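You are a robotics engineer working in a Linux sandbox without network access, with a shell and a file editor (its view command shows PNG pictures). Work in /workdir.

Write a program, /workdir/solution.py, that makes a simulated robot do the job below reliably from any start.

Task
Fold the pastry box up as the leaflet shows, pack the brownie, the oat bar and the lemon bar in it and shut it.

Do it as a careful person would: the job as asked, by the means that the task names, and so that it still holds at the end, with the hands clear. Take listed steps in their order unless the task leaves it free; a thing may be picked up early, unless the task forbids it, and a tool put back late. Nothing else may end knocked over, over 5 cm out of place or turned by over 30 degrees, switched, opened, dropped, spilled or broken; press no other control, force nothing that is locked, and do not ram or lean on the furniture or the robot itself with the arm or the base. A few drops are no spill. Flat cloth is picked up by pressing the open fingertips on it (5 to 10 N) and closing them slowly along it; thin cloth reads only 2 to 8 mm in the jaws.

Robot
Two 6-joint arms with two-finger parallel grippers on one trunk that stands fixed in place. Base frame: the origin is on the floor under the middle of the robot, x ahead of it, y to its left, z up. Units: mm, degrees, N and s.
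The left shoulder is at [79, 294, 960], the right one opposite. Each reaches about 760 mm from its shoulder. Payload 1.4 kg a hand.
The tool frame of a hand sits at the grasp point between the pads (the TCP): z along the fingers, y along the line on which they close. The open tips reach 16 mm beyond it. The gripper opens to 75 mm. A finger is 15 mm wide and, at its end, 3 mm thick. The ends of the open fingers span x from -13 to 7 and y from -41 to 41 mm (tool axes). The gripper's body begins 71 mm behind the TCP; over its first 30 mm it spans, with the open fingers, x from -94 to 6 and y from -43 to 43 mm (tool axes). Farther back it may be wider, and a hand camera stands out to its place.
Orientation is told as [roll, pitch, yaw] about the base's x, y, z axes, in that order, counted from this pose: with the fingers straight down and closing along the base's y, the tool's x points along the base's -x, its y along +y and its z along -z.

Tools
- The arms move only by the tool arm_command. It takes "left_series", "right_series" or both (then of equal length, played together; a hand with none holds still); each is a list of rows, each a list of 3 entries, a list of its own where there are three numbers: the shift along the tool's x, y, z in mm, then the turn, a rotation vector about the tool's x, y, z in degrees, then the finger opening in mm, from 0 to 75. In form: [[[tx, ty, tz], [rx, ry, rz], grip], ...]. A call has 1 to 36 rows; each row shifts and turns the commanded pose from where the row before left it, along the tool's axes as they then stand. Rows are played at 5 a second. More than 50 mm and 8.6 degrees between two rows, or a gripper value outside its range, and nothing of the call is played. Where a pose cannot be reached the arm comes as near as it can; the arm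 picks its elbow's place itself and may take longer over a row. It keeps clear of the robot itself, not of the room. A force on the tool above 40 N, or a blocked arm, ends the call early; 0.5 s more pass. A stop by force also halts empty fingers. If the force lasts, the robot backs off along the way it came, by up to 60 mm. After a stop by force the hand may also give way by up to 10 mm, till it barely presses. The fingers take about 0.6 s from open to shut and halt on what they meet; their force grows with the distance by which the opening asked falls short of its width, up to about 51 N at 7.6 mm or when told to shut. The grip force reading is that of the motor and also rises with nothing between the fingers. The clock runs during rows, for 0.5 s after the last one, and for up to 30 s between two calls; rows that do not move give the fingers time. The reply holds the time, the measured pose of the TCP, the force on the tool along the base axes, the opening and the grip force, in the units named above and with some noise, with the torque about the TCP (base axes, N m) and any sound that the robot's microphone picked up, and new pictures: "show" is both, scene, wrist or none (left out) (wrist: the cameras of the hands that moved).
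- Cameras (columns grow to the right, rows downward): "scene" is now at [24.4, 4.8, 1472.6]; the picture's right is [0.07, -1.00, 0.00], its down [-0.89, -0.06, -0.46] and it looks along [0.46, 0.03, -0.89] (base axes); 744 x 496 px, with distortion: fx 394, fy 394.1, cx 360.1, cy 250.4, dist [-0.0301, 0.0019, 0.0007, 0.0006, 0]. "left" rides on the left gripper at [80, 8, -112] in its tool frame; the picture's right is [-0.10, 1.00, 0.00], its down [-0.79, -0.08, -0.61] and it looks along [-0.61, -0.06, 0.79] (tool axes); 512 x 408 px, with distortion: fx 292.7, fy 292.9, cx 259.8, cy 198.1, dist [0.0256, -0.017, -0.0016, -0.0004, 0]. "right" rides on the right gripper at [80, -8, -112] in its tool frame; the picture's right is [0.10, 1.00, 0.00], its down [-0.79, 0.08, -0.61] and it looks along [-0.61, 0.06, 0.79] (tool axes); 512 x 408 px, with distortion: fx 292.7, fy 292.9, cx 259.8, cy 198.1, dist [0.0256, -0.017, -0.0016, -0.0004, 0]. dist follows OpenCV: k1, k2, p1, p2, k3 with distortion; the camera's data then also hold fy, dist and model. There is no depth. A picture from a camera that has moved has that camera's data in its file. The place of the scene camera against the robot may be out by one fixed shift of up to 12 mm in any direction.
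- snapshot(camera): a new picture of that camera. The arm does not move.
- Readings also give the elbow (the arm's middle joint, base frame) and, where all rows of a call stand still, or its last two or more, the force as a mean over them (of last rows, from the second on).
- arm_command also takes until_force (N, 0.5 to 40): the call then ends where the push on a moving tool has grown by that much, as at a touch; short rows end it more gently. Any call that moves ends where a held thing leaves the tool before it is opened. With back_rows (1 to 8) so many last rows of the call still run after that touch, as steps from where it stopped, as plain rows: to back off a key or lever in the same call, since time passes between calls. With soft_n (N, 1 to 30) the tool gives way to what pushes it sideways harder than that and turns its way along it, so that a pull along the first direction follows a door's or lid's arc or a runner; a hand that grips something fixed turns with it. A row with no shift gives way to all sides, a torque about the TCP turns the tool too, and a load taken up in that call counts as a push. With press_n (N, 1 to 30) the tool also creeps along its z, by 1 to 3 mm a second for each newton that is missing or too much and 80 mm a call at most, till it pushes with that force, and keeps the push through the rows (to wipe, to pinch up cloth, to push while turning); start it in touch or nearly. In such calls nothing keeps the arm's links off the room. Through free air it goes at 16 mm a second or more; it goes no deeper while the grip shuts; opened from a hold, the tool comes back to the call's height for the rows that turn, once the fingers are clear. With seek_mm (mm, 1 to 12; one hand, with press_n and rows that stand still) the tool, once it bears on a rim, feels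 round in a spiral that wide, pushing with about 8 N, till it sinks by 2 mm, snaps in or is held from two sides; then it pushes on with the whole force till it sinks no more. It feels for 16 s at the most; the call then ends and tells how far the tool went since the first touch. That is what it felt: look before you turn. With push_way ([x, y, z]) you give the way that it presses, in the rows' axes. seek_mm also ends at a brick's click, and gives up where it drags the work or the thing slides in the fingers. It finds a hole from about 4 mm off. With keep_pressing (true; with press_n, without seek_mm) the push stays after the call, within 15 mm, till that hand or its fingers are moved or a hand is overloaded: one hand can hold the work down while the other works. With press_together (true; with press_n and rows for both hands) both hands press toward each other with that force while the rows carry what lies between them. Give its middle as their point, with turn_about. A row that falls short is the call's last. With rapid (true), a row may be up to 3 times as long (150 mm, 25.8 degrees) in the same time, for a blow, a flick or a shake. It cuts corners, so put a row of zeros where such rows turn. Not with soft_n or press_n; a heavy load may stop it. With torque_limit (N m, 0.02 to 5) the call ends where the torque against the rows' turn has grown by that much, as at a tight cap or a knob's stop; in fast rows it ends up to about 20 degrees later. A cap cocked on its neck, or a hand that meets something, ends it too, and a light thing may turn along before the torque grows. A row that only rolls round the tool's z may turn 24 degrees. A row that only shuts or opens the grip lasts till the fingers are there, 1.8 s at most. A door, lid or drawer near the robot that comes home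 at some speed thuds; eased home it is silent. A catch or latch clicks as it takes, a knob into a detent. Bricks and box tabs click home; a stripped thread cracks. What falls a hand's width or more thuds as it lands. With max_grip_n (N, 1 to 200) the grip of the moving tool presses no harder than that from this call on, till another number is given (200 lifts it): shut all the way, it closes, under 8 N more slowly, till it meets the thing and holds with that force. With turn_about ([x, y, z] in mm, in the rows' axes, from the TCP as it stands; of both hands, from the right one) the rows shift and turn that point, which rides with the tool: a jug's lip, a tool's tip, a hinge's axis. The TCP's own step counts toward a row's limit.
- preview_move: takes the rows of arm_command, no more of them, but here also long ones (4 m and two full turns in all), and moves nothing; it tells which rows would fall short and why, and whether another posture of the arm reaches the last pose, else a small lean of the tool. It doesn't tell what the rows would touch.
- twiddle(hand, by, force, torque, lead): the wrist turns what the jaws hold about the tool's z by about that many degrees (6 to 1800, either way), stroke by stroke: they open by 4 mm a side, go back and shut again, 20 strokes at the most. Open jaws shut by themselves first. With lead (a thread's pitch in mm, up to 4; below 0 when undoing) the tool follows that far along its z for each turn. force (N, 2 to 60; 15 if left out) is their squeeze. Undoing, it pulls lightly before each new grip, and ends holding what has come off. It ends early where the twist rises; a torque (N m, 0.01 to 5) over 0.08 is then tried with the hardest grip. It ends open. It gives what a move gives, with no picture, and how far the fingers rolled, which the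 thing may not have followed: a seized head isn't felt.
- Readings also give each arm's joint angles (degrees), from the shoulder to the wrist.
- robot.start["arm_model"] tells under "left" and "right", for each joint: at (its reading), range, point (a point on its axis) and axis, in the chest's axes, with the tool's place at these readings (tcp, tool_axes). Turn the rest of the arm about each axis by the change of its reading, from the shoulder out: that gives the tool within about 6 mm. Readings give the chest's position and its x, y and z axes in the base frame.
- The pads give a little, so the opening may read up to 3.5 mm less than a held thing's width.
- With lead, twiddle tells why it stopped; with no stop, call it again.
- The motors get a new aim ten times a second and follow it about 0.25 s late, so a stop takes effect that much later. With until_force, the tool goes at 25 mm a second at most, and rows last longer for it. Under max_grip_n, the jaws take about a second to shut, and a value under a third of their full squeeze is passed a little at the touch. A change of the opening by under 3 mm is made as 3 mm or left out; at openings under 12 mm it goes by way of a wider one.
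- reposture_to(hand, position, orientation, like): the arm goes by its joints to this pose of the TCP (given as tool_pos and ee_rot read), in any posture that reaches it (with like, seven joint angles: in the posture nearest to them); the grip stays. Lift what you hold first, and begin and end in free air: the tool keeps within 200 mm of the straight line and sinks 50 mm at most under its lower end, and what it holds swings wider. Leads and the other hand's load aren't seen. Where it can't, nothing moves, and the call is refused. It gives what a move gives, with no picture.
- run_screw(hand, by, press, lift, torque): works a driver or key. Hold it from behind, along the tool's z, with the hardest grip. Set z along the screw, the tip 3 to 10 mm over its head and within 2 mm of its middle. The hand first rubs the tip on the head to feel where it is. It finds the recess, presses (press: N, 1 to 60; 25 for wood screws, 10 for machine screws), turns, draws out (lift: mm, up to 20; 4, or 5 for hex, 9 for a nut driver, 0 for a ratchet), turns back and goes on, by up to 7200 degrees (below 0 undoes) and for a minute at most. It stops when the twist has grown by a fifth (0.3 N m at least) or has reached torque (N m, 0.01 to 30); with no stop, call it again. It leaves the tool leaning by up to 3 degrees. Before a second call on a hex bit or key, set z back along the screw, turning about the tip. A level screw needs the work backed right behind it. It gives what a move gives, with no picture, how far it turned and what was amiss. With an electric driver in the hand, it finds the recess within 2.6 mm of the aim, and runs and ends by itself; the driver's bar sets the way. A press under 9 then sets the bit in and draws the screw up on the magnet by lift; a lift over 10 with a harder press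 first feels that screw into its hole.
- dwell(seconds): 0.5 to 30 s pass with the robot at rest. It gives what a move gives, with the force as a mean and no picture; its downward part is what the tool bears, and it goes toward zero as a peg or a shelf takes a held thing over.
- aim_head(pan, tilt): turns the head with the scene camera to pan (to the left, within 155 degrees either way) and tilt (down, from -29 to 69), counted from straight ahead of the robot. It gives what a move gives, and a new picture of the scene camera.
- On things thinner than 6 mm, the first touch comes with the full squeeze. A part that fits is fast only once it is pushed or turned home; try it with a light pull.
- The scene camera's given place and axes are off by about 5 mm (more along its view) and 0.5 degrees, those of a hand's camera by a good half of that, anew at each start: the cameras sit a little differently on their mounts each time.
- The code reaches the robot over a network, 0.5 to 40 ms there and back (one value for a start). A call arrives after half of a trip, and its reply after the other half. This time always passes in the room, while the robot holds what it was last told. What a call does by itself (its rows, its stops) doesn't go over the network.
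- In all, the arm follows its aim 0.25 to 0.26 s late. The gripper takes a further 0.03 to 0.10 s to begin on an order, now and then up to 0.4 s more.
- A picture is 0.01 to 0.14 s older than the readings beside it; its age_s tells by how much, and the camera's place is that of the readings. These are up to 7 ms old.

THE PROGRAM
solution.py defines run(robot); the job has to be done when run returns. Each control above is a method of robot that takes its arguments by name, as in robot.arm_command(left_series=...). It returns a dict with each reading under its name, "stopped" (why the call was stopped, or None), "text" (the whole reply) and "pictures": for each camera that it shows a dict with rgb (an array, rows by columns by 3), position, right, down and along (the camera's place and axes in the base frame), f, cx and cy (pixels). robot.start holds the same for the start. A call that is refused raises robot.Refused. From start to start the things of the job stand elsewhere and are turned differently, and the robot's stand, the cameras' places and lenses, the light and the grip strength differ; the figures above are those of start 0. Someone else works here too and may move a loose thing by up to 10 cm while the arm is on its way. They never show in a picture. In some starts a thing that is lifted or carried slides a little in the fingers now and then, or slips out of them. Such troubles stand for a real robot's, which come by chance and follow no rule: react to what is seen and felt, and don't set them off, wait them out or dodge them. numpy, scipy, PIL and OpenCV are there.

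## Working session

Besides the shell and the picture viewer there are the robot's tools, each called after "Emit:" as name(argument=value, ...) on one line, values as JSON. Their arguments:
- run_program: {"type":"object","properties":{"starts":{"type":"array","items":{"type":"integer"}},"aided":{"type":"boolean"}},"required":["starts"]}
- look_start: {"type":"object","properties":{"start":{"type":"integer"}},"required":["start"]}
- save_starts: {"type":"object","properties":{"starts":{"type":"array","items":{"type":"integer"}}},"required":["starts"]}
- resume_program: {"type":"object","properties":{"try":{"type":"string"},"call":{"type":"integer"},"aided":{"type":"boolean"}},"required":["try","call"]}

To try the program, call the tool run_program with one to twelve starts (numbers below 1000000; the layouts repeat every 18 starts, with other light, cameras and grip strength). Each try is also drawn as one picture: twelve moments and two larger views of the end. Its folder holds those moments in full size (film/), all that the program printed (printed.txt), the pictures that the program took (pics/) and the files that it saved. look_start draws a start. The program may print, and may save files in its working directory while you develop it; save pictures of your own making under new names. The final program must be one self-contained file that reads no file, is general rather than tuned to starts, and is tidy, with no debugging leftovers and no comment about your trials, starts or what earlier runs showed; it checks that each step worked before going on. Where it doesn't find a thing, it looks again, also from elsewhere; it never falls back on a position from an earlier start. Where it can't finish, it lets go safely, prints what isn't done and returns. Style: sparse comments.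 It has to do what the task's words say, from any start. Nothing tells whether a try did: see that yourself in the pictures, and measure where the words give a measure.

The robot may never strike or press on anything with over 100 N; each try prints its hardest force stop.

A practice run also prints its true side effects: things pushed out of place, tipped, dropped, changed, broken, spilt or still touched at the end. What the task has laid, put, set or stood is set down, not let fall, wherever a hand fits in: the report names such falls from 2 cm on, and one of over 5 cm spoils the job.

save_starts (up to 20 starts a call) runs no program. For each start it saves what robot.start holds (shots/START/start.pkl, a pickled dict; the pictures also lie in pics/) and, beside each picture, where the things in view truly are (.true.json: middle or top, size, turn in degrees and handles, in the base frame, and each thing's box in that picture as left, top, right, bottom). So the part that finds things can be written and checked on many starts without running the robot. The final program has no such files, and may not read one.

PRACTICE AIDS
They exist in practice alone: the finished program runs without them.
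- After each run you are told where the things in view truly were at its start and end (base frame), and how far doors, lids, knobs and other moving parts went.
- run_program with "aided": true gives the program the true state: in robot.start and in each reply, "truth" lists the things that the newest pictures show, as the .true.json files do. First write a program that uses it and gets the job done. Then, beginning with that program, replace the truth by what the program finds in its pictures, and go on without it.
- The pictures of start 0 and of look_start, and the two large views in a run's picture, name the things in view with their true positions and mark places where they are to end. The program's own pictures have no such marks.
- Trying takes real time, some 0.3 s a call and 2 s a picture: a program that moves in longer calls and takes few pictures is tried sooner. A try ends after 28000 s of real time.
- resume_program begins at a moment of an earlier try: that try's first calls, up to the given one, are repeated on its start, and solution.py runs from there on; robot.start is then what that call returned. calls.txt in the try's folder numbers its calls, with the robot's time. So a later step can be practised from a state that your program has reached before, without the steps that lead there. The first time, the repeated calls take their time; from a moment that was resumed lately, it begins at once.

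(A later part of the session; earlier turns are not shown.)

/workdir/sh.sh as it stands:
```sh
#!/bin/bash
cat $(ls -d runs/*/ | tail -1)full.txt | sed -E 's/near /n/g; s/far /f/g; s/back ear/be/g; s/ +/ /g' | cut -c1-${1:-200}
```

Emit:
resume_program(try="094_start33", call=690, aided=true)

```text
start 33: the program ran to its end; ended at 1701 s after 34 calls; force stops 0; side effects: none; picture: runs/099_start33/film.png
truly, at the start (base frame, mm): pastry box middle [378.0, -87.0, 741.0], turned 9.0 degrees; brownie middle [605.0, -350.0, 752.0], turned 143.0 degrees; pastry box inside top [378.0, -85.0, 743.0], turned 9.0 degrees; oat bar middle [506.0, -350.0, 751.0], turned 73.0 degrees; lemon bar middle [573.0, -503.0, 750.0], turned -17.0 degrees; pastry box left back ear middle [242.0, 17.0, 741.0], turned to 0.0 degrees (shut 90.0, open 0.0); pastry box left side middle [261.0, -105.0, 741.0], turned to -0.0 degrees (shut 90.0, open 0.0); pastry box back wall middle [360.0, 36.0, 741.0], turned to -0.0 degrees (shut 90.0, open 0.0); pastry box left front ear middle [279.0, -226.0, 741.0], turned to -0.0 degrees (shut 90.0, open 0.0); pastry box inner wall middle [406.0, -270.0, 741.0], turned to -0.0 degrees (shut 90.0, open 0.0); pastry box wall top middle [402.0, -240.0, 741.0], turned to -0.0 degrees (shut 90.0, open 0.0); pastry box front wall middle [397.0, -210.0, 741.0], turned to -0.0 degrees (shut 90.0, open 0.0); pastry box left lid wing middle [234.0, 141.0, 741.0], turned to 0.0 degrees (shut 90.0, open 0.0); pastry box lid middle [342.0, 154.0, 741.0], turned to 0.0 degrees (shut 90.0, open 0.0); pastry box right back ear middle [478.0, 52.0, 741.0], turned to 0.0 degrees (shut 90.0, open 0.0); pastry box right side middle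 [496.0, -69.0, 741.0], turned to 0.0 degrees (shut 90.0, open 0.0)
truly, at the end (base frame, mm): pastry box middle [426.0, -65.0, 741.0], turned -10.0 degrees; brownie middle [380.0, -19.0, 755.0], turned 170.0 degrees; pastry box inside top [426.0, -64.0, 743.0], turned -10.0 degrees; oat bar middle [450.0, -107.0, 754.0], turned -10.0 degrees; lemon bar middle [471.0, -30.0, 753.0], turned -10.0 degrees; pastry box wall top middle [409.0, -157.0, 797.0], turned to 85.6 degrees (shut 90.0, open 0.0); pastry box lid flap middle [415.0, -125.0, 881.0], turned to 90.7 degrees (shut 90.0, open 0.0); pastry box front wall middle [409.0, -160.0, 769.0], turned to 89.5 degrees (shut 90.0, open 0.0); pastry box inner wall middle [410.0, -153.0, 770.0], turned to 93.6 degrees (shut 90.0, open 0.0); pastry box right lid wing middle [515.0, -69.0, 832.0], turned to 88.1 degrees (shut 90.0, open 0.0); pastry box lid middle [431.0, -38.0, 848.0], turned to 62.2 degrees (shut 90.0, open 0.0); pastry box right side middle [516.0, -82.0, 769.0], turned to 89.5 degrees (shut 90.0, open 0.0); pastry box left back ear middle [381.0, 38.0, 769.0], turned to 89.2 degrees (shut 90.0, open 0.0); pastry box right back ear middle [504.0, 16.0, 769.0], turned to 89.2 degrees (shut 90.0, open 0.0); pastry box back wall middle [444.0, 33.0, 769.0], turned to 83.3 degrees (shut 90.0, open 0.0); box leaflet middle [770.0, -58.0, 873.0], turned -79.0 degrees
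truly, parts that move: pastry box left back ear turns from 90 (shut) to 0 (open) degrees: 0 at the start, 0 to 90 on the way, 89.2 at the end; pastry box left side turns from 90 (shut) to 0 (open) degrees: -0 at the start, -0 to 89.5 on the way, 89.5 at the end; pastry box back wall turns from 90 (shut) to 0 (open) degrees: -0 at the start, -0 to 90.4 on the way, 83.3 at the end; pastry box left front ear turns from 90 (shut) to 0 (open) degrees: -0 at the start, -0 to -0 on the way, -0 at the end; pastry box inner wall turns from 90 (shut) to 0 (open) degrees: -0 at the start, -0 to 93.6 on the way, 93.6 at the end; pastry box wall top turns from 90 (shut) to 0 (open) degrees: -0 at the start, -0 to 85.7 on the way, 85.6 at the end; pastry box front wall turns from 90 (shut) to 0 (open) degrees: -0 at the start, -0 to 90.4 on the way, 89.5 at the end; pastry box left lid wing turns from 90 (shut) to 0 (open) degrees: 0 at the start, 0 to 91.2 on the way, 91.2 at the end
```

```bash
cd /workdir && ./sh.sh
```

```text
[690] Close lid left [ 0. -1. -12.] 24.4
[699] hold on 0.4 0.2 {lid=54.8 flap=85.9} 323 328
[704] closing 81.4 2.4
[705] closing 85.7 2.8
[706] closing 90.0 2.3
waited back=90.4 lid=91.7 flap=90.3 nwing=91.2 fwing=88.1 nside=89.5 fside=89.5 top=85.6 inner=93.6 nbe=90.0 fbe=90.0 [-0.1, 0.6, 8.6]
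 [710] back=85.8 lid=74.3 flap=90.8 nwing=91.2 fwing=88.1 nside=89.5 fside=89.5 top=85.6 inner=93.6 nbe=89.3 fbe=89.3 tip [ -2.3 -31.5 109.1] o 0.0 g 40.1 [ 3. -2. -1.]
 [712] back=84.8 lid=68.2 flap=90.7 nwing=91.2 fwing=88.1 nside=89.5 fside=89.5 top=85.6 inner=93.6 nbe=89.3 fbe=89.3 tip [ -6. -20.5 124.3] o 0.0 g 39.6 [ 2. -2. 1.]
 [715] back=83.3 lid=62.2 flap=90.7 nwing=91.2 fwing=88.1 nside=89.5 fside=89.5 top=85.6 inner=93.6 nbe=89.2 fbe=89.2 tip [-179.5 154.4 190.2] o 0.0 g 40.1 [ 0. -0. 0.]
[717] observe (421.6 -65.5 0 y-10.6) 465/551 back 90>84 (83) lid 90>68 (62) err [-4.4 -0.5 -0.6]
failed the lid did not stay
back=83.3 lid=62.2 flap=90.7 nwing=91.2 fwing=88.1 nside=89.5 fside=89.5 top=85.6 inner=93.6 nbe=89.2 fbe=89.2
back=83.3 lid=62.2 flap=90.7 nwing=91.2 fwing=88.1 nside=89.5 fside=89.5 top=85.6 inner=93.6 nbe=89.2 fbe=89.2
back=83.3 lid=62.2 flap=90.7 nwing=91.2 fwing=88.1 nside=89.5 fside=89.5 top=85.6 inner=93.6 nbe=89.2 fbe=89.2
```

```bash
cd /workdir && sed -i 's/^F,W=.*/F,W=22,3/' solution.py && sed -i 's/for i in range(3):/for i in range(1):/' solution.py && cat solution.py
```

```text
import sys; sys.path.insert(0,'/workdir')
from dev import *
F,W=22,3
def run(robot):
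    to_file()
    J=resume('094_start33/ck0690',robot)
    names='back','lid','flap','near wing','far wing','near side','far side','top','inner','near back ear','far back ear'
    r0=core.ramp; core.ramp=lambda f,*a: r0(-F*Z if f[2]==-10 else f,*a)
    w0=Rig.wait
    def w(s,t): w0(s,W if t==3 else t); print('waited',spy(s,*names),s.reading['left_ft_force']); trace(s,'left',*names)
    Rig.wait=w
    try: J.advance()
    except Failed as e: print('failed',e)
    for i in range(1):
        w0(J,20); print(spy(J,*names))
    quiet(J)
```

Emit:
resume_program(try="094_start33", call=690, aided=true)

```text
start 33: the program ran to its end; ended at 1651 s after 30 calls; force stops 0; side effects: none; picture: runs/100_start33/film.png
truly, at the start (base frame, mm): pastry box middle [378.0, -87.0, 741.0], turned 9.0 degrees; brownie middle [605.0, -350.0, 752.0], turned 143.0 degrees; pastry box inside top [378.0, -85.0, 743.0], turned 9.0 degrees; oat bar middle [506.0, -350.0, 751.0], turned 73.0 degrees; lemon bar middle [573.0, -503.0, 750.0], turned -17.0 degrees; pastry box left back ear middle [242.0, 17.0, 741.0], turned to 0.0 degrees (shut 90.0, open 0.0); pastry box left side middle [261.0, -105.0, 741.0], turned to -0.0 degrees (shut 90.0, open 0.0); pastry box back wall middle [360.0, 36.0, 741.0], turned to -0.0 degrees (shut 90.0, open 0.0); pastry box left front ear middle [279.0, -226.0, 741.0], turned to -0.0 degrees (shut 90.0, open 0.0); pastry box inner wall middle [406.0, -270.0, 741.0], turned to -0.0 degrees (shut 90.0, open 0.0); pastry box wall top middle [402.0, -240.0, 741.0], turned to -0.0 degrees (shut 90.0, open 0.0); pastry box front wall middle [397.0, -210.0, 741.0], turned to -0.0 degrees (shut 90.0, open 0.0); pastry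 box left lid wing middle [234.0, 141.0, 741.0], turned to 0.0 degrees (shut 90.0, open 0.0); pastry box lid middle [342.0, 154.0, 741.0], turned to 0.0 degrees (shut 90.0, open 0.0); pastry box right back ear middle [478.0, 52.0, 741.0], turned to 0.0 degrees (shut 90.0, open 0.0); pastry box right side middle [496.0, -69.0, 741.0], turned to 0.0 degrees (shut 90.0, open 0.0)
truly, at the end (base frame, mm): pastry box middle [426.0, -65.0, 741.0], turned -10.0 degrees; brownie middle [380.0, -19.0, 755.0], turned 170.0 degrees; pastry box inside top [426.0, -64.0, 743.0], turned -10.0 degrees; oat bar middle [450.0, -107.0, 754.0], turned -10.0 degrees; lemon bar middle [471.0, -30.0, 753.0], turned -10.0 degrees; pastry box wall top middle [409.0, -157.0, 797.0], turned to 85.6 degrees (shut 90.0, open 0.0); pastry box lid flap middle [416.0, -123.0, 884.0], turned to 90.7 degrees (shut 90.0, open 0.0); pastry box front wall middle [409.0, -160.0, 769.0], turned to 89.5 degrees (shut 90.0, open 0.0); pastry box inner wall middle [410.0, -153.0, 770.0], turned to 93.6 degrees (shut 90.0, open 0.0); pastry box right lid wing middle [515.0, -68.0, 834.0], turned to 88.1 degrees (shut 90.0, open 0.0); pastry box lid middle [431.0, -37.0, 850.0], turned to 61.2 degrees (shut 90.0, open 0.0); pastry box right side middle [516.0, -82.0, 769.0], turned to 89.5 degrees (shut 90.0, open 0.0); pastry box left back ear middle [381.0, 38.0, 769.0], turned to 89.2 degrees (shut 90.0, open 0.0); pastry box right back ear middle [504.0, 16.0, 769.0], turned to 89.2 degrees (shut 90.0, open 0.0); pastry box back wall middle [444.0, 33.0, 769.0], turned to 83.1 degrees (shut 90.0, open 0.0); box leaflet middle [770.0, -58.0, 873.0], turned -79.0 degrees
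truly, parts that move: pastry box left back ear turns from 90 (shut) to 0 (open) degrees: 0 at the start, 0 to 90 on the way, 89.2 at the end; pastry box left side turns from 90 (shut) to 0 (open) degrees: -0 at the start, -0 to 89.5 on the way, 89.5 at the end; pastry box back wall turns from 90 (shut) to 0 (open) degrees: -0 at the start, -0 to 90.5 on the way, 83.1 at the end; pastry box left front ear turns from 90 (shut) to 0 (open) degrees: -0 at the start, -0 to -0 on the way, -0 at the end; pastry box inner wall turns from 90 (shut) to 0 (open) degrees: -0 at the start, -0 to 93.6 on the way, 93.6 at the end; pastry box wall top turns from 90 (shut) to 0 (open) degrees: -0 at the start, -0 to 85.7 on the way, 85.6 at the end; pastry box front wall turns from 90 (shut) to 0 (open) degrees: -0 at the start, -0 to 90.2 on the way, 89.5 at the end; pastry box left lid wing turns from 90 (shut) to 0 (open) degrees: 0 at the start, 0 to 91.2 on the way, 91.2 at the end
```

```bash
cd /workdir && ./sh.sh
```

```text
[690] Close lid left [ 0. -1. -12.] 24.4
[699] hold on 0.3 0.2 {lid=55.1 flap=85.9} 319 325
[704] closing 81.4 1.8
[705] closing 85.7 3.2
[706] closing 90.0 2.0
waited back=90.5 lid=91.7 flap=90.4 nwing=91.2 fwing=88.1 nside=89.5 fside=89.5 top=85.6 inner=93.6 nbe=90.0 fbe=90.0 [-0.5, 2.8, 21.2]
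 [710] back=86.1 lid=75.9 flap=90.7 nwing=91.2 fwing=88.1 nside=89.5 fside=89.5 top=85.6 inner=93.6 nbe=89.4 fbe=89.4 tip [ -5.8 -30.6 103.7] o 0.0 g 39.8 [-0. 0. -1.]
 [712] back=85.0 lid=69.5 flap=90.7 nwing=91.2 fwing=88.1 nside=89.5 fside=89.5 top=85.6 inner=93.6 nbe=89.3 fbe=89.3 tip [ -9.5 -19.6 119.5] o 0.0 g 40.3 [ 1. -2. -0.]
 [715] back=83.1 lid=61.2 flap=90.7 nwing=91.2 fwing=88.1 nside=89.5 fside=89.5 top=85.6 inner=93.6 nbe=89.2 fbe=89.2 tip [-180.6 154.3 189.8] o 0.0 g 39.7 [ 2. -1. 1.]
[717] observe (421.7 -65.1 0 y-10.6) 459/557 back 90>84 (83) lid 90>69 (61) err [-4.3 -0.1 -0.6]
failed the lid did not stay
back=83.1 lid=61.2 flap=90.7 nwing=91.2 fwing=88.1 nside=89.5 fside=89.5 top=85.6 inner=93.6 nbe=89.2 fbe=89.2
```

```bash
cd /workdir && ls && wc -l src/* && cat dev.py && cat solution.py && cat build.py
```

```text
__pycache__
bak
build.py
ck
core.py
cs.py
cv.py
dev.py
dry
dry.sh
e1.py
e2.py
ed.py
fake.py
layouts.pkl
lg.py
log.pkl
mklay.py
mont.py
off.py
old
ov.py
pic.py
pics
pq.sh
pr.sh
rakes.pkl
runs
sh.sh
shots
sl.py
solution.py
src
start0
t1.py
t2.py
t3.py
t4.py
t5.py
t6.py
t7.py
t8.py
t9.py
v
why.py
   179 src/a_math.py
   116 src/b_arm.py
   204 src/c_box.py
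    83 src/d_view.py
   279 src/e_find.py
   376 src/f_rig.py
   309 src/g_survey.py
   291 src/h_cakes.py
   341 src/i_plan.py
   292 src/j_tray.py
   255 src/k_lid.py
    94 src/l_run.py
  2819 total
# development wrapper: call counter, truth, checkpoints
import sys,pickle,os,time
sys.path.insert(0,'/workdir')
import core
from core import *
np.set_printoptions(precision=1,suppress=True,linewidth=200)
class Counted:
    def __init__(s,robot,n=0): s.r=robot; s.n=n; s.start=robot.start; s.Refused=robot.Refused; s.truth={}; s.fresh=[]; s.job=None; s.log=open('log.pkl','wb'); s.take(robot.start)
    def take(s,r):
        for t in r.get('truth') or []:
            if t['name']!='lid': s.truth[t['name'].replace('pastry box ','')]=t
        if r.get('truth'): s.fresh=[t['name'].replace('pastry box ','') for t in r['truth'] if t['name']!='lid']
    def __getattr__(s,k):
        f=getattr(s.r,k)
        def g(**a):
            s.n+=1
            try: r=f(**a)
            except s.Refused as e: print('  [%d] REFUSED'%s.n,k,e); s.n-=1; raise
            s.take(r)
            J=s.job; pickle.dump((s.n,k,a,{x:v for x,v in r.items() if x not in ('pictures','text','truth')},J and {x:h.command for x,h in J.hands.items()}),s.log); s.log.flush()
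            for k2 in r:
                if not k2.startswith(('left','right','chest','head pan','time','text','pictures','truth','stop','taken')) or (k2=='stopped' and r[k2]): print('  [%d]'%s.n,k2,str(r[k2]).replace('the commanded pose is now the measured one','').replace('stopped in ','')[:110])
            for l in r['text'].split('\n'):
                if l.split(':')[0] not in r and 'joints allow' not in l and l.strip(): print('  [%d] TEXT'%s.n,l[:200])
            return r
        return g
def fmt(w):
    if isinstance(w,np.ndarray) and w.shape==(4,4): return '(%.1f %.1f %.0f y%.1f)'%(*origin(w)-(0,0,740),yaw_of(w))
    if isinstance(w,dict): return '{'+' '.join(f'{k}={fmt(v)}' for k,v in w.items())+'}'
    return '%.1f'%w if isinstance(w,(float,np.floating)) else str(w)
SHORT={'front':'front wall','top':'wall top','inner':'inner wall','back':'back wall','lid':'lid','flap':'lid flap'}
for a,b in (('near','left'),('far','right')): SHORT.update({a+' side':b+' side',a+' front ear':b+' front ear',a+' back ear':b+' back ear',a+' wing':b+' lid wing'})
def tangles(r,fresh=False): return {k:r.truth[v]['now'] for k,v in SHORT.items() if v in r.truth and 'now' in r.truth[v] and (not fresh or v in r.fresh)}
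def tbox(r):
    t=r.truth.get('pastry box'); return None if t is None else on_table(*t['centre'][:2],t['yaw'])
def pack_view(v):
    d={k:x for k,x in v.__dict__.items() if k not in ('rgb','colour','red','warm','tint')}; d['png']=cv2.imencode('.png',v.rgb)[1]; return d
def unpack_view(d):
    v=View(dict(rgb=cv2.imdecode(d['png'],1),right=X,down=Y,along=Z,position=(0,0,0),f=1,cx=0,cy=0)); v.__dict__.update(d); return v
def note(s,*w):
    r=s.robot
    if w[0]=='observe':
        _,box,ang,agree,expected,views=w; tb=tbox(r); ta=tangles(r)
        pickle.dump(dict(views=[pack_view(v) for v in views],before=s.box,angles=dict(s.angles),box=box,found=ang,tbox=tb,tangles=ta,fresh=tangles(r,True)),open('obs_%04d.pkl'%r.n,'wb'))
        w=('observe',box,'%d/%d'%(agree,expected),*['%s %.0f>%.0f (%.0f)'%(k,s.angles.get(k,0),v,ta.get(k,np.nan)) for k,v in ang.items()])
        if tb is not None: w+=('err',np.r_[origin(box)[:2]-origin(tb)[:2],wrap(yaw_of(box)-yaw_of(tb))])
    if w[0]=='close':
        pickle.dump(dict(view=pack_view(w[-1]),name=w[1],near=s.cakes[w[1]],found=w[2],truth=r.truth.get(w[1])),open('close_%04d.pkl'%r.n,'wb')); w=w[:-1]
    if w[0]=='still': pickle.dump(dict(view=pack_view(w[-1]),name=w[1],near=s.cakes[w[1]]),open('still_%04d.pkl'%r.n,'wb')); w=w[:-1]
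    if w[0] in ('close','cake') and w[1] in r.truth: t=r.truth[w[1]]; w+=('true',np.array(t['centre'][:2]),t['yaw'])
    if w[0]=='sure' and w[1]<1.5 and w[3]>0.8*w[4]: return
    if w[0]=='calibrated': w=w[:-1]
    print('[%d]'%r.n,*map(fmt,w),flush=True)
core.Surveyor.note=note
def save(name,J):
    r,rd=J.robot,J.reading; J.robot=None; J.reading={k:v for k,v in rd.items() if k!='pictures'}
    pickle.dump((r.n,J.__dict__,r.truth),open(name+'.pkl','wb')); J.robot,J.reading=r,rd; print('CHECKPOINT',name,'call',r.n)
def load(path,robot,cls=None):
    n,d,truth=pickle.load(open(f'/workdir/runs/{path}.pkl','rb')); cls=cls or getattr(core,'Job',Surveyor); J=cls.__new__(cls); J.__dict__.update(d); J.robot=Counted(robot,n); J.robot.truth={**truth,**J.robot.truth}; J.robot.job=J; return J
def quiet(J): J.robot.aim_head(pan=150,tilt=-25)
def begin(robot,cls=None):
    J=(cls or getattr(core,'Job',Planner))(Counted(robot)); J.robot.job=J; return J
def calls(path):
    f=open('/workdir/runs/'+path+'/log.pkl','rb'); out=[]
    while True:
        try: out.append(pickle.load(f))
        except EOFError: return out
_settle=Rig.settle
def settle(s,side):
    c=s.hands[side].command; d,a=apart(c,read_pose(s.reading,side))
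    if d>6 or a>2:
        q=joints_for(side,c); S=arm_spheres(side,q,s.opening(side)); g=CHEST.distance(S[:-3])-RADII[:-3]
        print('  [%d] HELD'%s.robot.n,side,'%.1f %.1f'%(d,a),'q',q,'dq',np.delete(s.reading[side+'_joint angles'],2)-q,'tip',apply(c,TIP),'chest',g.argmin(),g.min().round(),'F',s.reading[side+'_ft_force'])
    _settle(s,side)
Rig.settle=settle
_adv=core.Job.advance
def advance(s):
    if hasattr(s.robot,'truth'):
        r,rd=s.robot,s.reading; s.robot=None; s.reading={k:v for k,v in rd.items() if k!='pictures'}; d=dict(s.__dict__); d['last_view']=pack_view(s.last_view)
        d['hands']={k:copy.copy(h) for k,h in s.hands.items()}
        for h in d['hands'].values(): h.tips=[]
        pickle.dump((r.n,d,r.truth),open('ck%04d.pkl'%r.n,'wb')); s.robot,s.reading=r,rd
        ta=tangles(r); bad={k:'%.0f/%.0f'%(s.angles.get(k,0),v) for k,v in ta.items() if abs(s.angles.get(k,0)-v)>9}
        if bad: print('  off:',bad)
    return _adv(s)
core.Job.advance=advance
def resume(path,robot):
    J=load(path,robot)
    if isinstance(J.last_view,dict): J.last_view=unpack_view(J.last_view)
    return J
def go(robot,path=None,stop=4):
    J=resume(path,robot) if path else begin(robot)
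    if path: J.survey=lambda:None
    count=[0]
    def note2(*w):
        note(J,*w)
        if w[0]=='TROUBLE':
            count[0]+=1
            if count[0]>=stop: raise SystemError('enough')
    core.Surveyor.note=lambda s,*w:note2(*w)
    if path:
        del J.survey; core.Surveyor.survey=lambda s:None
    try: J.work(); print('ALL DONE')
    except (Failed,SystemError) as e: print('GAVE UP',e)
    except Exception:
        import traceback; print('CRASH',traceback.format_exc()[-900:])
    print('final',{k:round(v) for k,v in tangles(J.robot).items()}); quiet(J)

def spy(J,*names):
    J.robot.snapshot(camera='scene'); t=tangles(J.robot,True); return ' '.join('%s=%.1f'%(k,t.get(k,np.nan)) for k in names)
def trace(J,side,*names):
    """prints the truth after every move"""
    play=Rig.play
    def p(s,*a,**k):
        try: play(s,*a,**k)
        finally:
            T=inv(s.box)@s.pose(side); print('   [%d]'%s.robot.n,spy(s,*names),'tip',apply(T,TIP),'o %.1f g %.1f'%(s.opening(side),s.squeeze(side)),np.round(s.reading[side+'_ft_force']))
    Rig.play=p
def one(robot,path):
    J=resume(path,robot); return J
def to_file(): sys.stdout=open('full.txt','w',buffering=1)
_go=go
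def go(*a): to_file(); _go(*a)
def until(test):
    """makes the job end when test(job) holds at the start of an advance"""
    adv=core.Job.advance
    def a(s):
        if test(s): raise SystemError('stop here')
        return adv(s)
    core.Job.advance=a
import sys; sys.path.insert(0,'/workdir')
from dev import *
F,W=22,3
def run(robot):
    to_file()
    J=resume('094_start33/ck0690',robot)
    names='back','lid','flap','near wing','far wing','near side','far side','top','inner','near back ear','far back ear'
    r0=core.ramp; core.ramp=lambda f,*a: r0(-F*Z if f[2]==-10 else f,*a)
    w0=Rig.wait
    def w(s,t): w0(s,W if t==3 else t); print('waited',spy(s,*names),s.reading['left_ft_force']); trace(s,'left',*names)
    Rig.wait=w
    try: J.advance()
    except Failed as e: print('failed',e)
    for i in range(1):
        w0(J,20); print(spy(J,*names))
    quiet(J)
import glob,sys
src='\n\n'.join(open(f).read() for f in sorted(glob.glob('/workdir/src/*.py')))
open('/workdir/core.py','w').write(src)
if len(sys.argv)>1: open('/workdir/solution.py','w').write(src)
```

```bash
cd /workdir && cat src/k_lid.py && cat src/l_run.py
```

```text
# ---------------------------------------------------------------- the lid

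PUSHERS = combinations((0, 40, -40), (1, -1), (0, 12, -12, 24, -24, 36, -36, 48, -48))


def pusher(option, shape, lean, r, off=0):
    """Shut fingers against the lid's outside, r from its hinge, coming from behind."""
    along, flip, skew = option
    return jaws(origin(unfold(shape)['lid'] @ move(along, r, -CARD / 2 - off)), -lean, 0, flip, skew)


class Raise(Step):
    """Tips the tray so that a finger gets under the lid, and stands the back wall and the lid up."""
    name, guesses = 'back wall', ({'back': 0, 'lid': 0}, {'back': 0, 'lid': 24})
    # Tilt, then the back wall and the lid as the finger would have them, and its lean.
    KEYS = np.array([(45, -22, -14, 66), (45, -8, -4, 66), (20, 22, 6, 66), (0, 52, 13, 63), (0, 90, 24, 55), (0, 28, 5, 60)])

    def __init__(self, angles):
        self.after, self.r = {**angles, 'back': 37, 'lid': max(angles.get('lid', 0), 8)}, 152 if angles.get('flap', 0) > 25 else 200
        self.tipped = {**angles, 'tilt': 45, 'back': angles.get('back', 0) - 9, 'lid': angles.get('lid', 0) - 5}
        tilt, back, lid, lean = np.insert(self.KEYS, 2, self.KEYS[1:3].mean(0), 0)[[0, 0, 2, 3, 4, 5, 6]].T
        poses = back_off(pusher(PUSHERS.T[..., None], {'tilt': tilt, 'back': back, 'lid': lid}, lean, self.r), (30, 0, 0, 0, 0, 0, 12))
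        shape = {**angles, 'tilt': tilt, 'back': np.r_[[self.tipped['back']] * 2, back[2:6], 37],
                 'lid': np.r_[[self.tipped['lid']] * 2, lid[2:6], 8]}
        self.helper = WallGrip(shape)
        self.sketch(PUSHERS, abs(PUSHERS[:, 0]) / 20 + abs(PUSHERS[:, 2]) / 6, poses, [0] * 7, shape, LID_PANELS)

    def do(self, job, side, *option):
        other = OTHER[side]
        grip = inv(job.box) @ job.hands[other].aim

        def pose(tilt, back, lid, lean):
            return job.box @ pusher(option, {'tilt': tilt, 'back': back, 'lid': lid}, lean, self.r)

        job.stand_aside(side, card=apply(job.box, self.swept))
        job.go(other, job.box @ tipped(np.linspace(0, 45, 18)) @ grip)
        job.angles = self.tipped
        job.approach(side, pose(*self.KEYS[0]), 0, check=False)
        keys = through(self.KEYS[:5], (5, 12, 10, 14))
        job.play({side: pose(*keys), other: job.box @ tipped(keys[0]) @ grip})
        job.angles = self.after
        job.wait(8)
        job.go(side, pose(*through(self.KEYS[[4, 3, 5]], 8)))
        job.withdraw(side, 12)
        return {'back': 6, 'lid': 4}

    def review(self, angles):
        if angles['back'] < 20 and angles['lid'] > 14:
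            angles.update(dict.fromkeys(EARS[2:], 79))
        return angles['back'] >= 20


class Wing(Step):
    """Takes a wing of the raised lid by its faces, from the lid's end, and turns it in."""

    def __init__(self, angles, name):
        self.name, self.before, self.start = name, dict(angles), angles.get(name, 0)
        self.after = {**angles, name: 88}
        self.helper = WallGrip({**angles, 'tilt': vec(0, 24, 12)})
        options = combinations((0, 12, 24), (0, 12, -12, 24), (160, 156))
        tilt, skew, top = options.T[..., None]
        turned = self.start + (top - self.start) * (0, 0, 0.5, 1)
        self.sketch(options, tilt / 6 + abs(skew) / 4 + (160 - top), back_off(self.pose(tilt, skew, turned), (55, 0, 0, 0)), (60, 60, 3, 3),
                    {**angles, name: turned, 'tilt': tilt, 'flap': angles.get('flap', 0) - vec(0, 0, 0, 35)}, [name, 'lid', 'flap'])

    def pose(self, tilt, skew, angle):
        s = outward(self.name)
        return unfold({**self.before, 'tilt': tilt, self.name: angle})[self.name] @ by_faces(144 * s, 32, 90 + 90 * s, s, skew)

    def do(self, job, side, tilt, skew, top):
        other = OTHER[side]
        angles = np.linspace(self.start, top, int((top - self.start) / 5) + 2)
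        path = job.box @ self.pose(tilt, skew, angles)
        tipping = job.box @ tipped(np.linspace(0, tilt, 10)) @ inv(job.box) @ job.hands[other].aim
        job.go(other, tipping)
        job.angles['tilt'] = tilt
        job.approach(side, path[0], 60, 55, check=False)
        bend(job, side, path, self.name)
        job.angles[self.name] = max(kept(top) - 5, self.start)
        job.go(side, path[angles > kept(top) - 6][::-1])
        job.set_grip(side, 30)
        job.withdraw(side, 55)
        job.go(other, tipping[::-1])
        del job.angles['tilt']
        return {self.name: 6, 'back': 4}


class Flap(Step):
    """Takes the flap by its faces and bends it over, letting the lid down as far as the arm needs."""
    name, TOP = 'flap', 152

    def __init__(self, angles):
        self.before, self.start = dict(angles), angles.get('flap', 0)
        self.helper, self.after = WallGrip(self.before), {**angles, 'flap': 88, 'back': 4, 'lid': 3}
        options = combinations((0, 30, -30), (1, -1), (0, 12, -12, 24, -24), (0, 0.3, 0.6))
        along, flip, skew, share = options.T[..., None]
        turned = vec(self.start, self.start, max(self.start, 60), self.TOP, 88)
        shape = self.folds(turned, share)
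        self.sketch(options, abs(along) / 20 + abs(skew) / 4 + 4 * share, back_off(self.pose(along, flip, skew, shape), (60, 0, 0, 0, 50)),
                    (60, 60, 3, 3, 30), shape, ['flap'])

    def folds(self, angle, share):
        left = 1 - (1 - share) * np.minimum((angle - self.start) / 60, 1)
        return {**self.before, 'flap': angle, 'back': left * self.before['back'], 'lid': left * self.before['lid']}

    def pose(self, along, flip, skew, shape):
        return unfold(shape)['flap'] @ by_faces(along, 15, -90, flip, skew)

    def do(self, job, side, along, flip, skew, share):
        angles = np.linspace(self.start, self.TOP, 40)
        path = job.box @ self.pose(along, flip, skew, self.folds(angles, share))
        job.approach(side, path[0], 60, 60)
        bend(job, side, path, 'flap', -Z * np.maximum(angles[:, None] - 70, 0) / 30)
        job.go(side, path[angles > 85][::-1])
        job.angles = {**self.after, 'back': 5 + share * self.before['back']}
        job.set_grip(side, 30)
        job.withdraw(side, 50)
        return {'back': 8, 'flap': 6}


class Tucker:
    """A helper that holds the front wall down with a fingertip, and then pushes the flap in behind it."""
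    opening, touch = 0, ('flap', 'front', 'top', 'inner')
    options = combinations((0, 30, -30), (1, -1), (0, 15, -15, 30, -30))
    cost = abs(options[:, 0]) / 15 + abs(options[:, 2]) / 6

    def __init__(self, shape):
        self.shape, self.option = shape, None

    @staticmethod
    def on_wall(option):
        along, flip, skew = option
        return FRONT @ jaws(vec(along, 92.5, 57), -32, 0, flip, skew)

    @staticmethod
    def on_flap(option, lid, flap):
        along, flip, skew = option
        P = origin(unfold({'back': 90, 'lid': lid, 'flap': flap})['flap'] @ move(-along, 28, -CARD))
        return FRONT @ jaws(apply(FRONT, P), -45, 0, flip, skew)

    def poses(self, side, boxes):
        option = self.options.T[..., None]
        return boxes[:, None, None] @ join(back_off(self.on_wall(option), (25, 0, 0)), back_off(self.on_flap(option, vec(65, 78, 78), vec(89, 105, 105)), (0, 0, 50)))

    def take(self, job, side, option):
        self.option = self.options[option]
        T = job.box @ self.on_wall(self.option)
        job.approach(side, T, 0, 25)
        job.go(side, T, force=ramp(-6 * Z, 4, 1))


class Close(Step):
    """Pushes the lid over from behind while the helper tucks the flap in, and presses it down."""
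    name, bearing, pushed = 'lid', vec(0, -30, 0), False
    guesses = [{'back': back, 'lid': lid} for back, lid in ((88, 90), (86, 68), (82, 32), (42, 45), (40, 20))]

    def __init__(self, angles):
        back, lid = angles['back'], angles['lid']
        self.after = {**angles, 'back': 90, 'lid': 90, 'flap': 90}
        # The back wall, the lid, and the finger's lean, distance from the hinge and distance off the lid.
        self.keys = np.array([(back, lid, 66, 150, 18), (max(back, 60), max(lid, 15), 66, 150, 0), (90, max(lid, 30), 55, 140, 0),
                              (90, 55, 48, 130, 0), (90, 65, 45, 130, 0), (90, 78, 45, 130, 0), (90, 90, 35, 130, 0)])
        keys = self.keys[[0, 0, 2, 4, 5, 6]].T
        shape = {**angles, 'back': keys[0], 'lid': keys[1]}
        self.helper = Tucker(shape)
        self.sketch(PUSHERS, abs(PUSHERS[:, 0]) / 15 + abs(PUSHERS[:, 2]) / 6, back_off(self.pose(PUSHERS.T[..., None], *keys), (38, 0, 0, 0, 0, 0)),
                    [0] * 6, shape, LID_PANELS)

    def pose(self, option, back, lid, lean, r, off=0):
        return pusher(option, {'back': back, 'lid': lid}, lean, r, off)

    def do(self, job, side, *option):
        other, tucker = OTHER[side], self.helper

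        def pose(*keys):
            return job.box @ self.pose(option, *keys)

        def tucking(lid, flap):
            return job.box @ tucker.on_flap(tucker.option, lid, flap)

        job.approach(side, pose(*self.keys[0]), 0, 38, check=False)
        job.go(side, pose(*through(self.keys[:4], 10)))
        self.pushed = True
        if not job.has_come_to({'back': 90, 'lid': 55}, {'lid': 3, 'flap': 3}):
            raise Failed('the lid is jammed')
        wall, flap = tucker.on_wall(tucker.option), job.angles['flap']
        job.go(other, join(job.box @ move(0, vec(0, 0, -15), vec(0, 3, 8)) @ wall, tucking(55, flap - 29), tucking(55, flap - 29)))
        lid, flap = through([(55, flap - 29), (64, flap - 19), (65, flap), (70, 105), (78, 105)], (6, 5, 7, 8))
        job.play({side: pose(90, lid, np.interp(lid, (55, 64), (48, 45)), 130), other: tucking(lid, flap)})
        job.go(other, back_off(tucking(78, 105), (4, 8)))
        job.withdraw(other, 45)
        for keys in np.array_split(through(self.keys[5:], 14), 3, axis=1):
            job.go(side, pose(*keys))
            lag = (origin(job.pose(side)) - origin(job.hands[side].aim))[2]
            job.note('closing', keys[1, -1], lag)
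            if lag > 6:
                break
        else:
            job.go(side, pose(*self.keys[-1]), force=ramp(-10 * Z, 4))
            job.wait(3)
            job.angles = self.after
        job.go(side, up(np.arange(0, 60, 4)) @ job.hands[side].true(read_pose(job.reading, side)))
        job.withdraw(side, 20)
        return {'lid': 6, 'back': 4} if shut(job.angles) else {'lid': 12, 'back': 6, 'flap': 6}

    def review(self, angles):
        if self.pushed and angles['lid'] < 40:
            angles.update(dict.fromkeys(WINGS, 69))
        return shut(angles)


def remaining(angles, shift=0):
    """The leaflet's steps that are still to be done; shift changes the order among like ones."""
    steps = []

    def due(name, least):
        return angles.get(name, 0) < least

    def add(kind, *name):
        nonlocal angles
        if kind in (Wing, Flap, Close) and angles.get('back', 0) < 22:
            add(Raise)
        if kind is not Seat and angles.get('grips', 0) >= (1 if kind is Close else 3):
            add(Seat)
        steps.append(kind(angles, *name))
        angles = steps[-1].after

    def rolled(names):
        return names[shift % len(names):] + names[:shift % len(names)]

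    if not locked(angles):
        for name in rolled(SIDES):
            if due(name, 29):
                add(Pinch, name)
            if due(name, 72):
                add(Fold, name)
        if due('inner', 31) and due('front', 20):
            add(Pinch, 'inner')
        for name in rolled(EARS):
            if due(name, 80):
                add(Ear, name)
        if due('front', 20):
            add(Lift)
        add(Lock)
    for name in rolled(EARS[2:]):
        if due(name, 80):
            add(Ear, name)
    for name in rolled(WINGS):
        if due(name, 70):
            add(Wing, name)
    if due('flap', 70):
        add(Flap)
    if not shut(angles):
        add(Close)
    return steps
# ---------------------------------------------------------------- the job

class Job(Planner):
    placed = False

    def advance(self):
        """Does the next thing; tells whether there was any."""
        steps = remaining(self.angles)
        if not steps:
            return False
        if self.missing():
            self.seek_cakes()
        if any(self.park(name) for name in self.nearest_first() if self.far_off(name)):
            return True
        least, self.placed = 1 if self.placed else 4, False
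        step = next((s for s in (remaining(self.angles, shift)[0] for shift in range(4)) if self.can(s, least)), None)
        if step is None:
            self.place_for(steps)
            self.placed = True
        elif not isinstance(step, Close) or not self.cakes:
            self.perform(step)
        elif not any(self.pack(name) for name in self.nearest_first()):
            self.place_for(steps, list(self.cakes))
        return True

    def unload(self):
        """Puts a cake that is still in the hand back, or else down where it is."""
        side, name, grip = self.load
        self.wait(1)
        if self.holds_cake():
            with contextlib.suppress(Failed):
                return self.set_down(self.cakes[name])
        if self.holds_cake():
            height = origin(self.pose(side) @ inv(grip))[2] - TABLE
            with contextlib.suppress(Failed):
                self.go(side, up(-np.linspace(0, height, 20)) @ self.pose(side), until_force=8)
        self.load, self.cakes[name] = None, self.pose(side) @ inv(grip)
        self.lose(name)

    def let_go(self):
        """Sets down what the hands hold and draws them out, the working hand before its helper."""
        if self.load:
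            self.unload()
        for side, way in reversed(list(self.busy.items())):
            with contextlib.suppress(Failed):
                if way is None:
                    self.go(side, self.pose(side))
                else:
                    i = np.argmin(sum(apart(way, self.pose(side))))
                    self.go(side, join(line(self.hands[side].aim, way[i], 6, 3), way[i // 2:i + 1][::-1]))
            with contextlib.suppress(Failed):
                self.set_grip(side, max(self.opening(side) + 16, 36) if self.opening(side) > 0.8 else 0, 4, max_grip_n=200)
                self.withdraw(side, 55)
        self.busy = {}
        self.angles = {**self.angles, 'tilt': 0}

    def recover(self):
        self.let_go()
        step, fixed = self.doing, WALLS if locked(self.angles) else ()
        if step:
            self.observe({name: 12 for name in step.touch if name not in fixed}, guesses=step.guesses)
            step.review(self.angles)
        else:
            self.observe()
        self.doing = None

    def work(self):
        self.survey()
        troubles, upset = 0, False
        for _ in range(90):
            try:
                if upset:
                    self.recover()
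                upset = False
                if not self.advance():
                    return
                self.setbacks = 0
            except Failed as trouble:
                self.note('TROUBLE', trouble)
                troubles, self.setbacks, upset = troubles + 1, self.setbacks + 1, True
                if troubles > 12:
                    raise
        raise Failed('it takes too many attempts')


def run(robot):
    job = Job(robot)
    try:
        job.work()
    except (Failed, robot.Refused) as trouble:
        with contextlib.suppress(robot.Refused):
            job.let_go()
        undone = [step.name for step in remaining(job.angles)] + [name for name in CAKES if name not in job.packed]
        print(f'Gave up, as {trouble}. Not folded or packed:', ', '.join(undone))
```

```bash
cd /workdir && cp -r src bak/src100 && cat pq.sh sh.sh && ./sh.sh | cut -c1-260 | tail -30; cat src/c_box.py | head -120
```

```text
#!/bin/bash
# pq.sh run [from] [to]: only steps, angles and troubles
./pr.sh "$@" | grep -v "rubbed\|sure by\|calibrated\|squeezed\|follow 0\|follow 1\|clamped 1\|turned 1\|pressed\|wall 9\|lowered\|heard\|HELD" | sed -E 's/ err \[.*//; s/; the commanded.*//; s/\(the readings.*//; s/ 0 y/ y/g' | grep -v "obs [0-9/]*$" | cut -c1-125
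#!/bin/bash
cat $(ls -d runs/*/ | tail -1)full.txt | sed -E 's/near /n/g; s/far /f/g; s/back ear/be/g; s/ +/ /g' | cut -c1-${1:-200}
[690] Close lid left [ 0. -1. -12.] 24.4
[699] hold on 0.3 0.2 {lid=55.1 flap=85.9} 319 325
[704] closing 81.4 1.8
[705] closing 85.7 3.2
[706] closing 90.0 2.0
waited back=90.5 lid=91.7 flap=90.4 nwing=91.2 fwing=88.1 nside=89.5 fside=89.5 top=85.6 inner=93.6 nbe=90.0 fbe=90.0 [-0.5, 2.8, 21.2]
 [710] back=86.1 lid=75.9 flap=90.7 nwing=91.2 fwing=88.1 nside=89.5 fside=89.5 top=85.6 inner=93.6 nbe=89.4 fbe=89.4 tip [ -5.8 -30.6 103.7] o 0.0 g 39.8 [-0. 0. -1.]
 [712] back=85.0 lid=69.5 flap=90.7 nwing=91.2 fwing=88.1 nside=89.5 fside=89.5 top=85.6 inner=93.6 nbe=89.3 fbe=89.3 tip [ -9.5 -19.6 119.5] o 0.0 g 40.3 [ 1. -2. -0.]
 [715] back=83.1 lid=61.2 flap=90.7 nwing=91.2 fwing=88.1 nside=89.5 fside=89.5 top=85.6 inner=93.6 nbe=89.2 fbe=89.2 tip [-180.6 154.3 189.8] o 0.0 g 39.7 [ 2. -1. 1.]
[717] observe (421.7 -65.1 0 y-10.6) 459/557 back 90>84 (83) lid 90>69 (61) err [-4.3 -0.1 -0.6]
failed the lid did not stay
back=83.1 lid=61.2 flap=90.7 nwing=91.2 fwing=88.1 nside=89.5 fside=89.5 top=85.6 inner=93.6 nbe=89.2 fbe=89.2
# ---------------------------------------------------------------- the box
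# The box frame stands on the table under the base's middle, with y toward the lid.

def mirrored(half):
    return half + [(-x, y) for x, y in half[::-1]]


class Panel:
    """A panel in its own frame: x along its crease, y out over it, z = 0 in the middle of the card."""

    def __init__(self, parent, at, facing, outline):
        self.parent = parent
        self.seat = move(*at, 0 if parent else CARD / 2) @ turn(Z, facing)
        outline = np.array(outline, np.float32)
        if cv2.contourArea(outline, oriented=True) < 0:
            outline = outline[::-1].copy()
        self.outline = np.c_[outline, np.zeros(len(outline))]
        self.low, self.high = self.outline.min(0) - Z * CARD / 2, self.outline.max(0) + Z * CARD / 2
        self.reach = self.high[1]
        hull = cv2.convexHull(outline)[:, 0].astype(float)
        self.normals = unit(np.roll(hull, -1, 0) - hull)[:, ::-1] * (1, -1)
        self.limits = (hull * self.normals).sum(1)

    def holds(self, P):
        return (P[..., :2] @ self.normals.T <= self.limits).all(-1)


def all_panels():
    panels = {
        'base': Panel(None, (0, 0), 0, mirrored([(91.3, -96.7), (91.3, 96.7)])),
        'front': Panel('base', (0, -96.7), 180, mirrored([(92.8, 0), (92.8, 55.3)])),
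        'top': Panel('front', (0, 55.3), 0, mirrored([(88.5, 0), (88.5, 6.5)])),
        'inner': Panel('top', (0, 6.5), 0, mirrored([(88.5, 0), (85.7, 53.5), (70, 53.5), (68, 56.5), (36, 56.5), (34, 53.5)])),
        'back': Panel('base', (0, 96.7), 0, mirrored([(91.5, 0), (91.5, 55.2)])),
        'lid': Panel('back', (0, 55.2), 0, mirrored([(86.8, 0), (86.8, 182.1)])),
        'flap': Panel('lid', (0, 182.1), 0, mirrored([(82.8, 0), (71.2, 47.6)]))}
    for name, s in (('near', -1), ('far', 1)):
        panels[name + ' side'] = Panel('base', (s * 91.3, 0), -90 * s, mirrored([(93.5, 0), (93.5, 55.3)]))
        for ear, t, end in (('front', s, 59.9), ('back', -s, 58.2)):
            corners = [(3.2, 0), (53.3, 0), (53.3, 38.5), (44, end), (3.2, end)]
            panels[f'{name} {ear} ear'] = Panel(name + ' side', (t * 93.5, 0), -90 * t, [(-t * x, y) for x, y in corners])
        corners = [(3.1, 0), (8.4, 11.8), (18.3, 24), (35.5, 36.2), (57.6, 47.4), (158.1, 47.4), (176.5, 0)]
        panels[name + ' wing'] = Panel('lid', (s * 86.8, 0), -90 * s, [(-s * x, y) for x, y in corners])
    return panels


PANELS = all_panels()
NAMES = list(PANELS)


def tipped(tilt):
    """The tray tipped over its front edge."""
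    return move(0, -98.2, 0) @ turn(X, tilt) @ move(0, 98.2, 0)


def unfold(angles):
    """Each panel's pose in the box frame."""
    poses = {None: tipped(angles.get('tilt', 0))}
    for name, panel in PANELS.items():
        poses[name] = poses[panel.parent] @ panel.seat @ turn(X, angles.get(name, 0))
    del poses[None]
    return poses


SIDES = ('far side', 'near side')
EARS = ('far front ear', 'near front ear', 'far back ear', 'near back ear')
FRONT_PANELS = ('front', 'top', 'inner', *EARS[:2])
WALLS = FRONT_PANELS + SIDES + EARS[2:]
WINGS = ('near wing', 'far wing')
LID_PANELS = ('back', 'lid', 'flap', *WINGS)


def locked(angles):
    return angles.get('top', 0) == 90


def shut(angles):
    return angles.get('back', 0) > 80 and angles.get('lid', 0) > 84


def hinge(angles, name):
    return unfold({**angles, name: 0})[name]


def with_children(names):
    family = set(names)
    for name, panel in PANELS.items():
        if panel.parent in family:
            family.add(name)
    return family


class Marks:
    """Points on panels, each with the direction across the edge or line that it lies on."""

    def __init__(self, segments, spacing=4):
        rows = []
        for name, a, b in segments:
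            way = unit(np.subtract(b, a, dtype=float))
            for t in np.arange(2.5, math.dist(a, b) - 2.4, spacing):
                rows.append((NAMES.index(name), *(a + t * way), 0, 1, way[1], -way[0], 0, 0, 0, 0, 1, 0))
        rows = np.array(rows)
        self.panel, self.local = rows[:, 0].astype(int), rows[:, 1:].reshape(-1, 3, 4)

    def placed(self, angles, pick=slice(None)):
        """The points, their directions and their panels' normals, in the box frame."""
        poses = np.array(list(unfold(angles).values()))
        return np.einsum('nij,nkj->kni', poses[self.panel[pick], :3], self.local[pick])


EDGES = Marks([(name, a[:2], b[:2]) for name, p in PANELS.items() for a, b in zip(p.outline, np.roll(p.outline, -1, 0))])


def blank_lines():
    """Slots, slits and creases, each in the frame of the panel that has to lie flat for it to show as a dark line."""
    flat = unfold({})
    for end, s in (('near', -1), ('far', 1)):
        for name, x0, y0, x1, y1 in (
                ('base', 36, -90, 70, -90), ('front', 0, -96.8, 88, -96.8), ('back', 0, 96.7, 88, 96.7), ('lid', 0, 151.9, 84, 151.9),
                ('flap', 0, 334, 80, 334), (end + ' side', 91.3, -85, 91.3, 85), (end + ' wing', 86.8, 165, 86.8, 325),
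```

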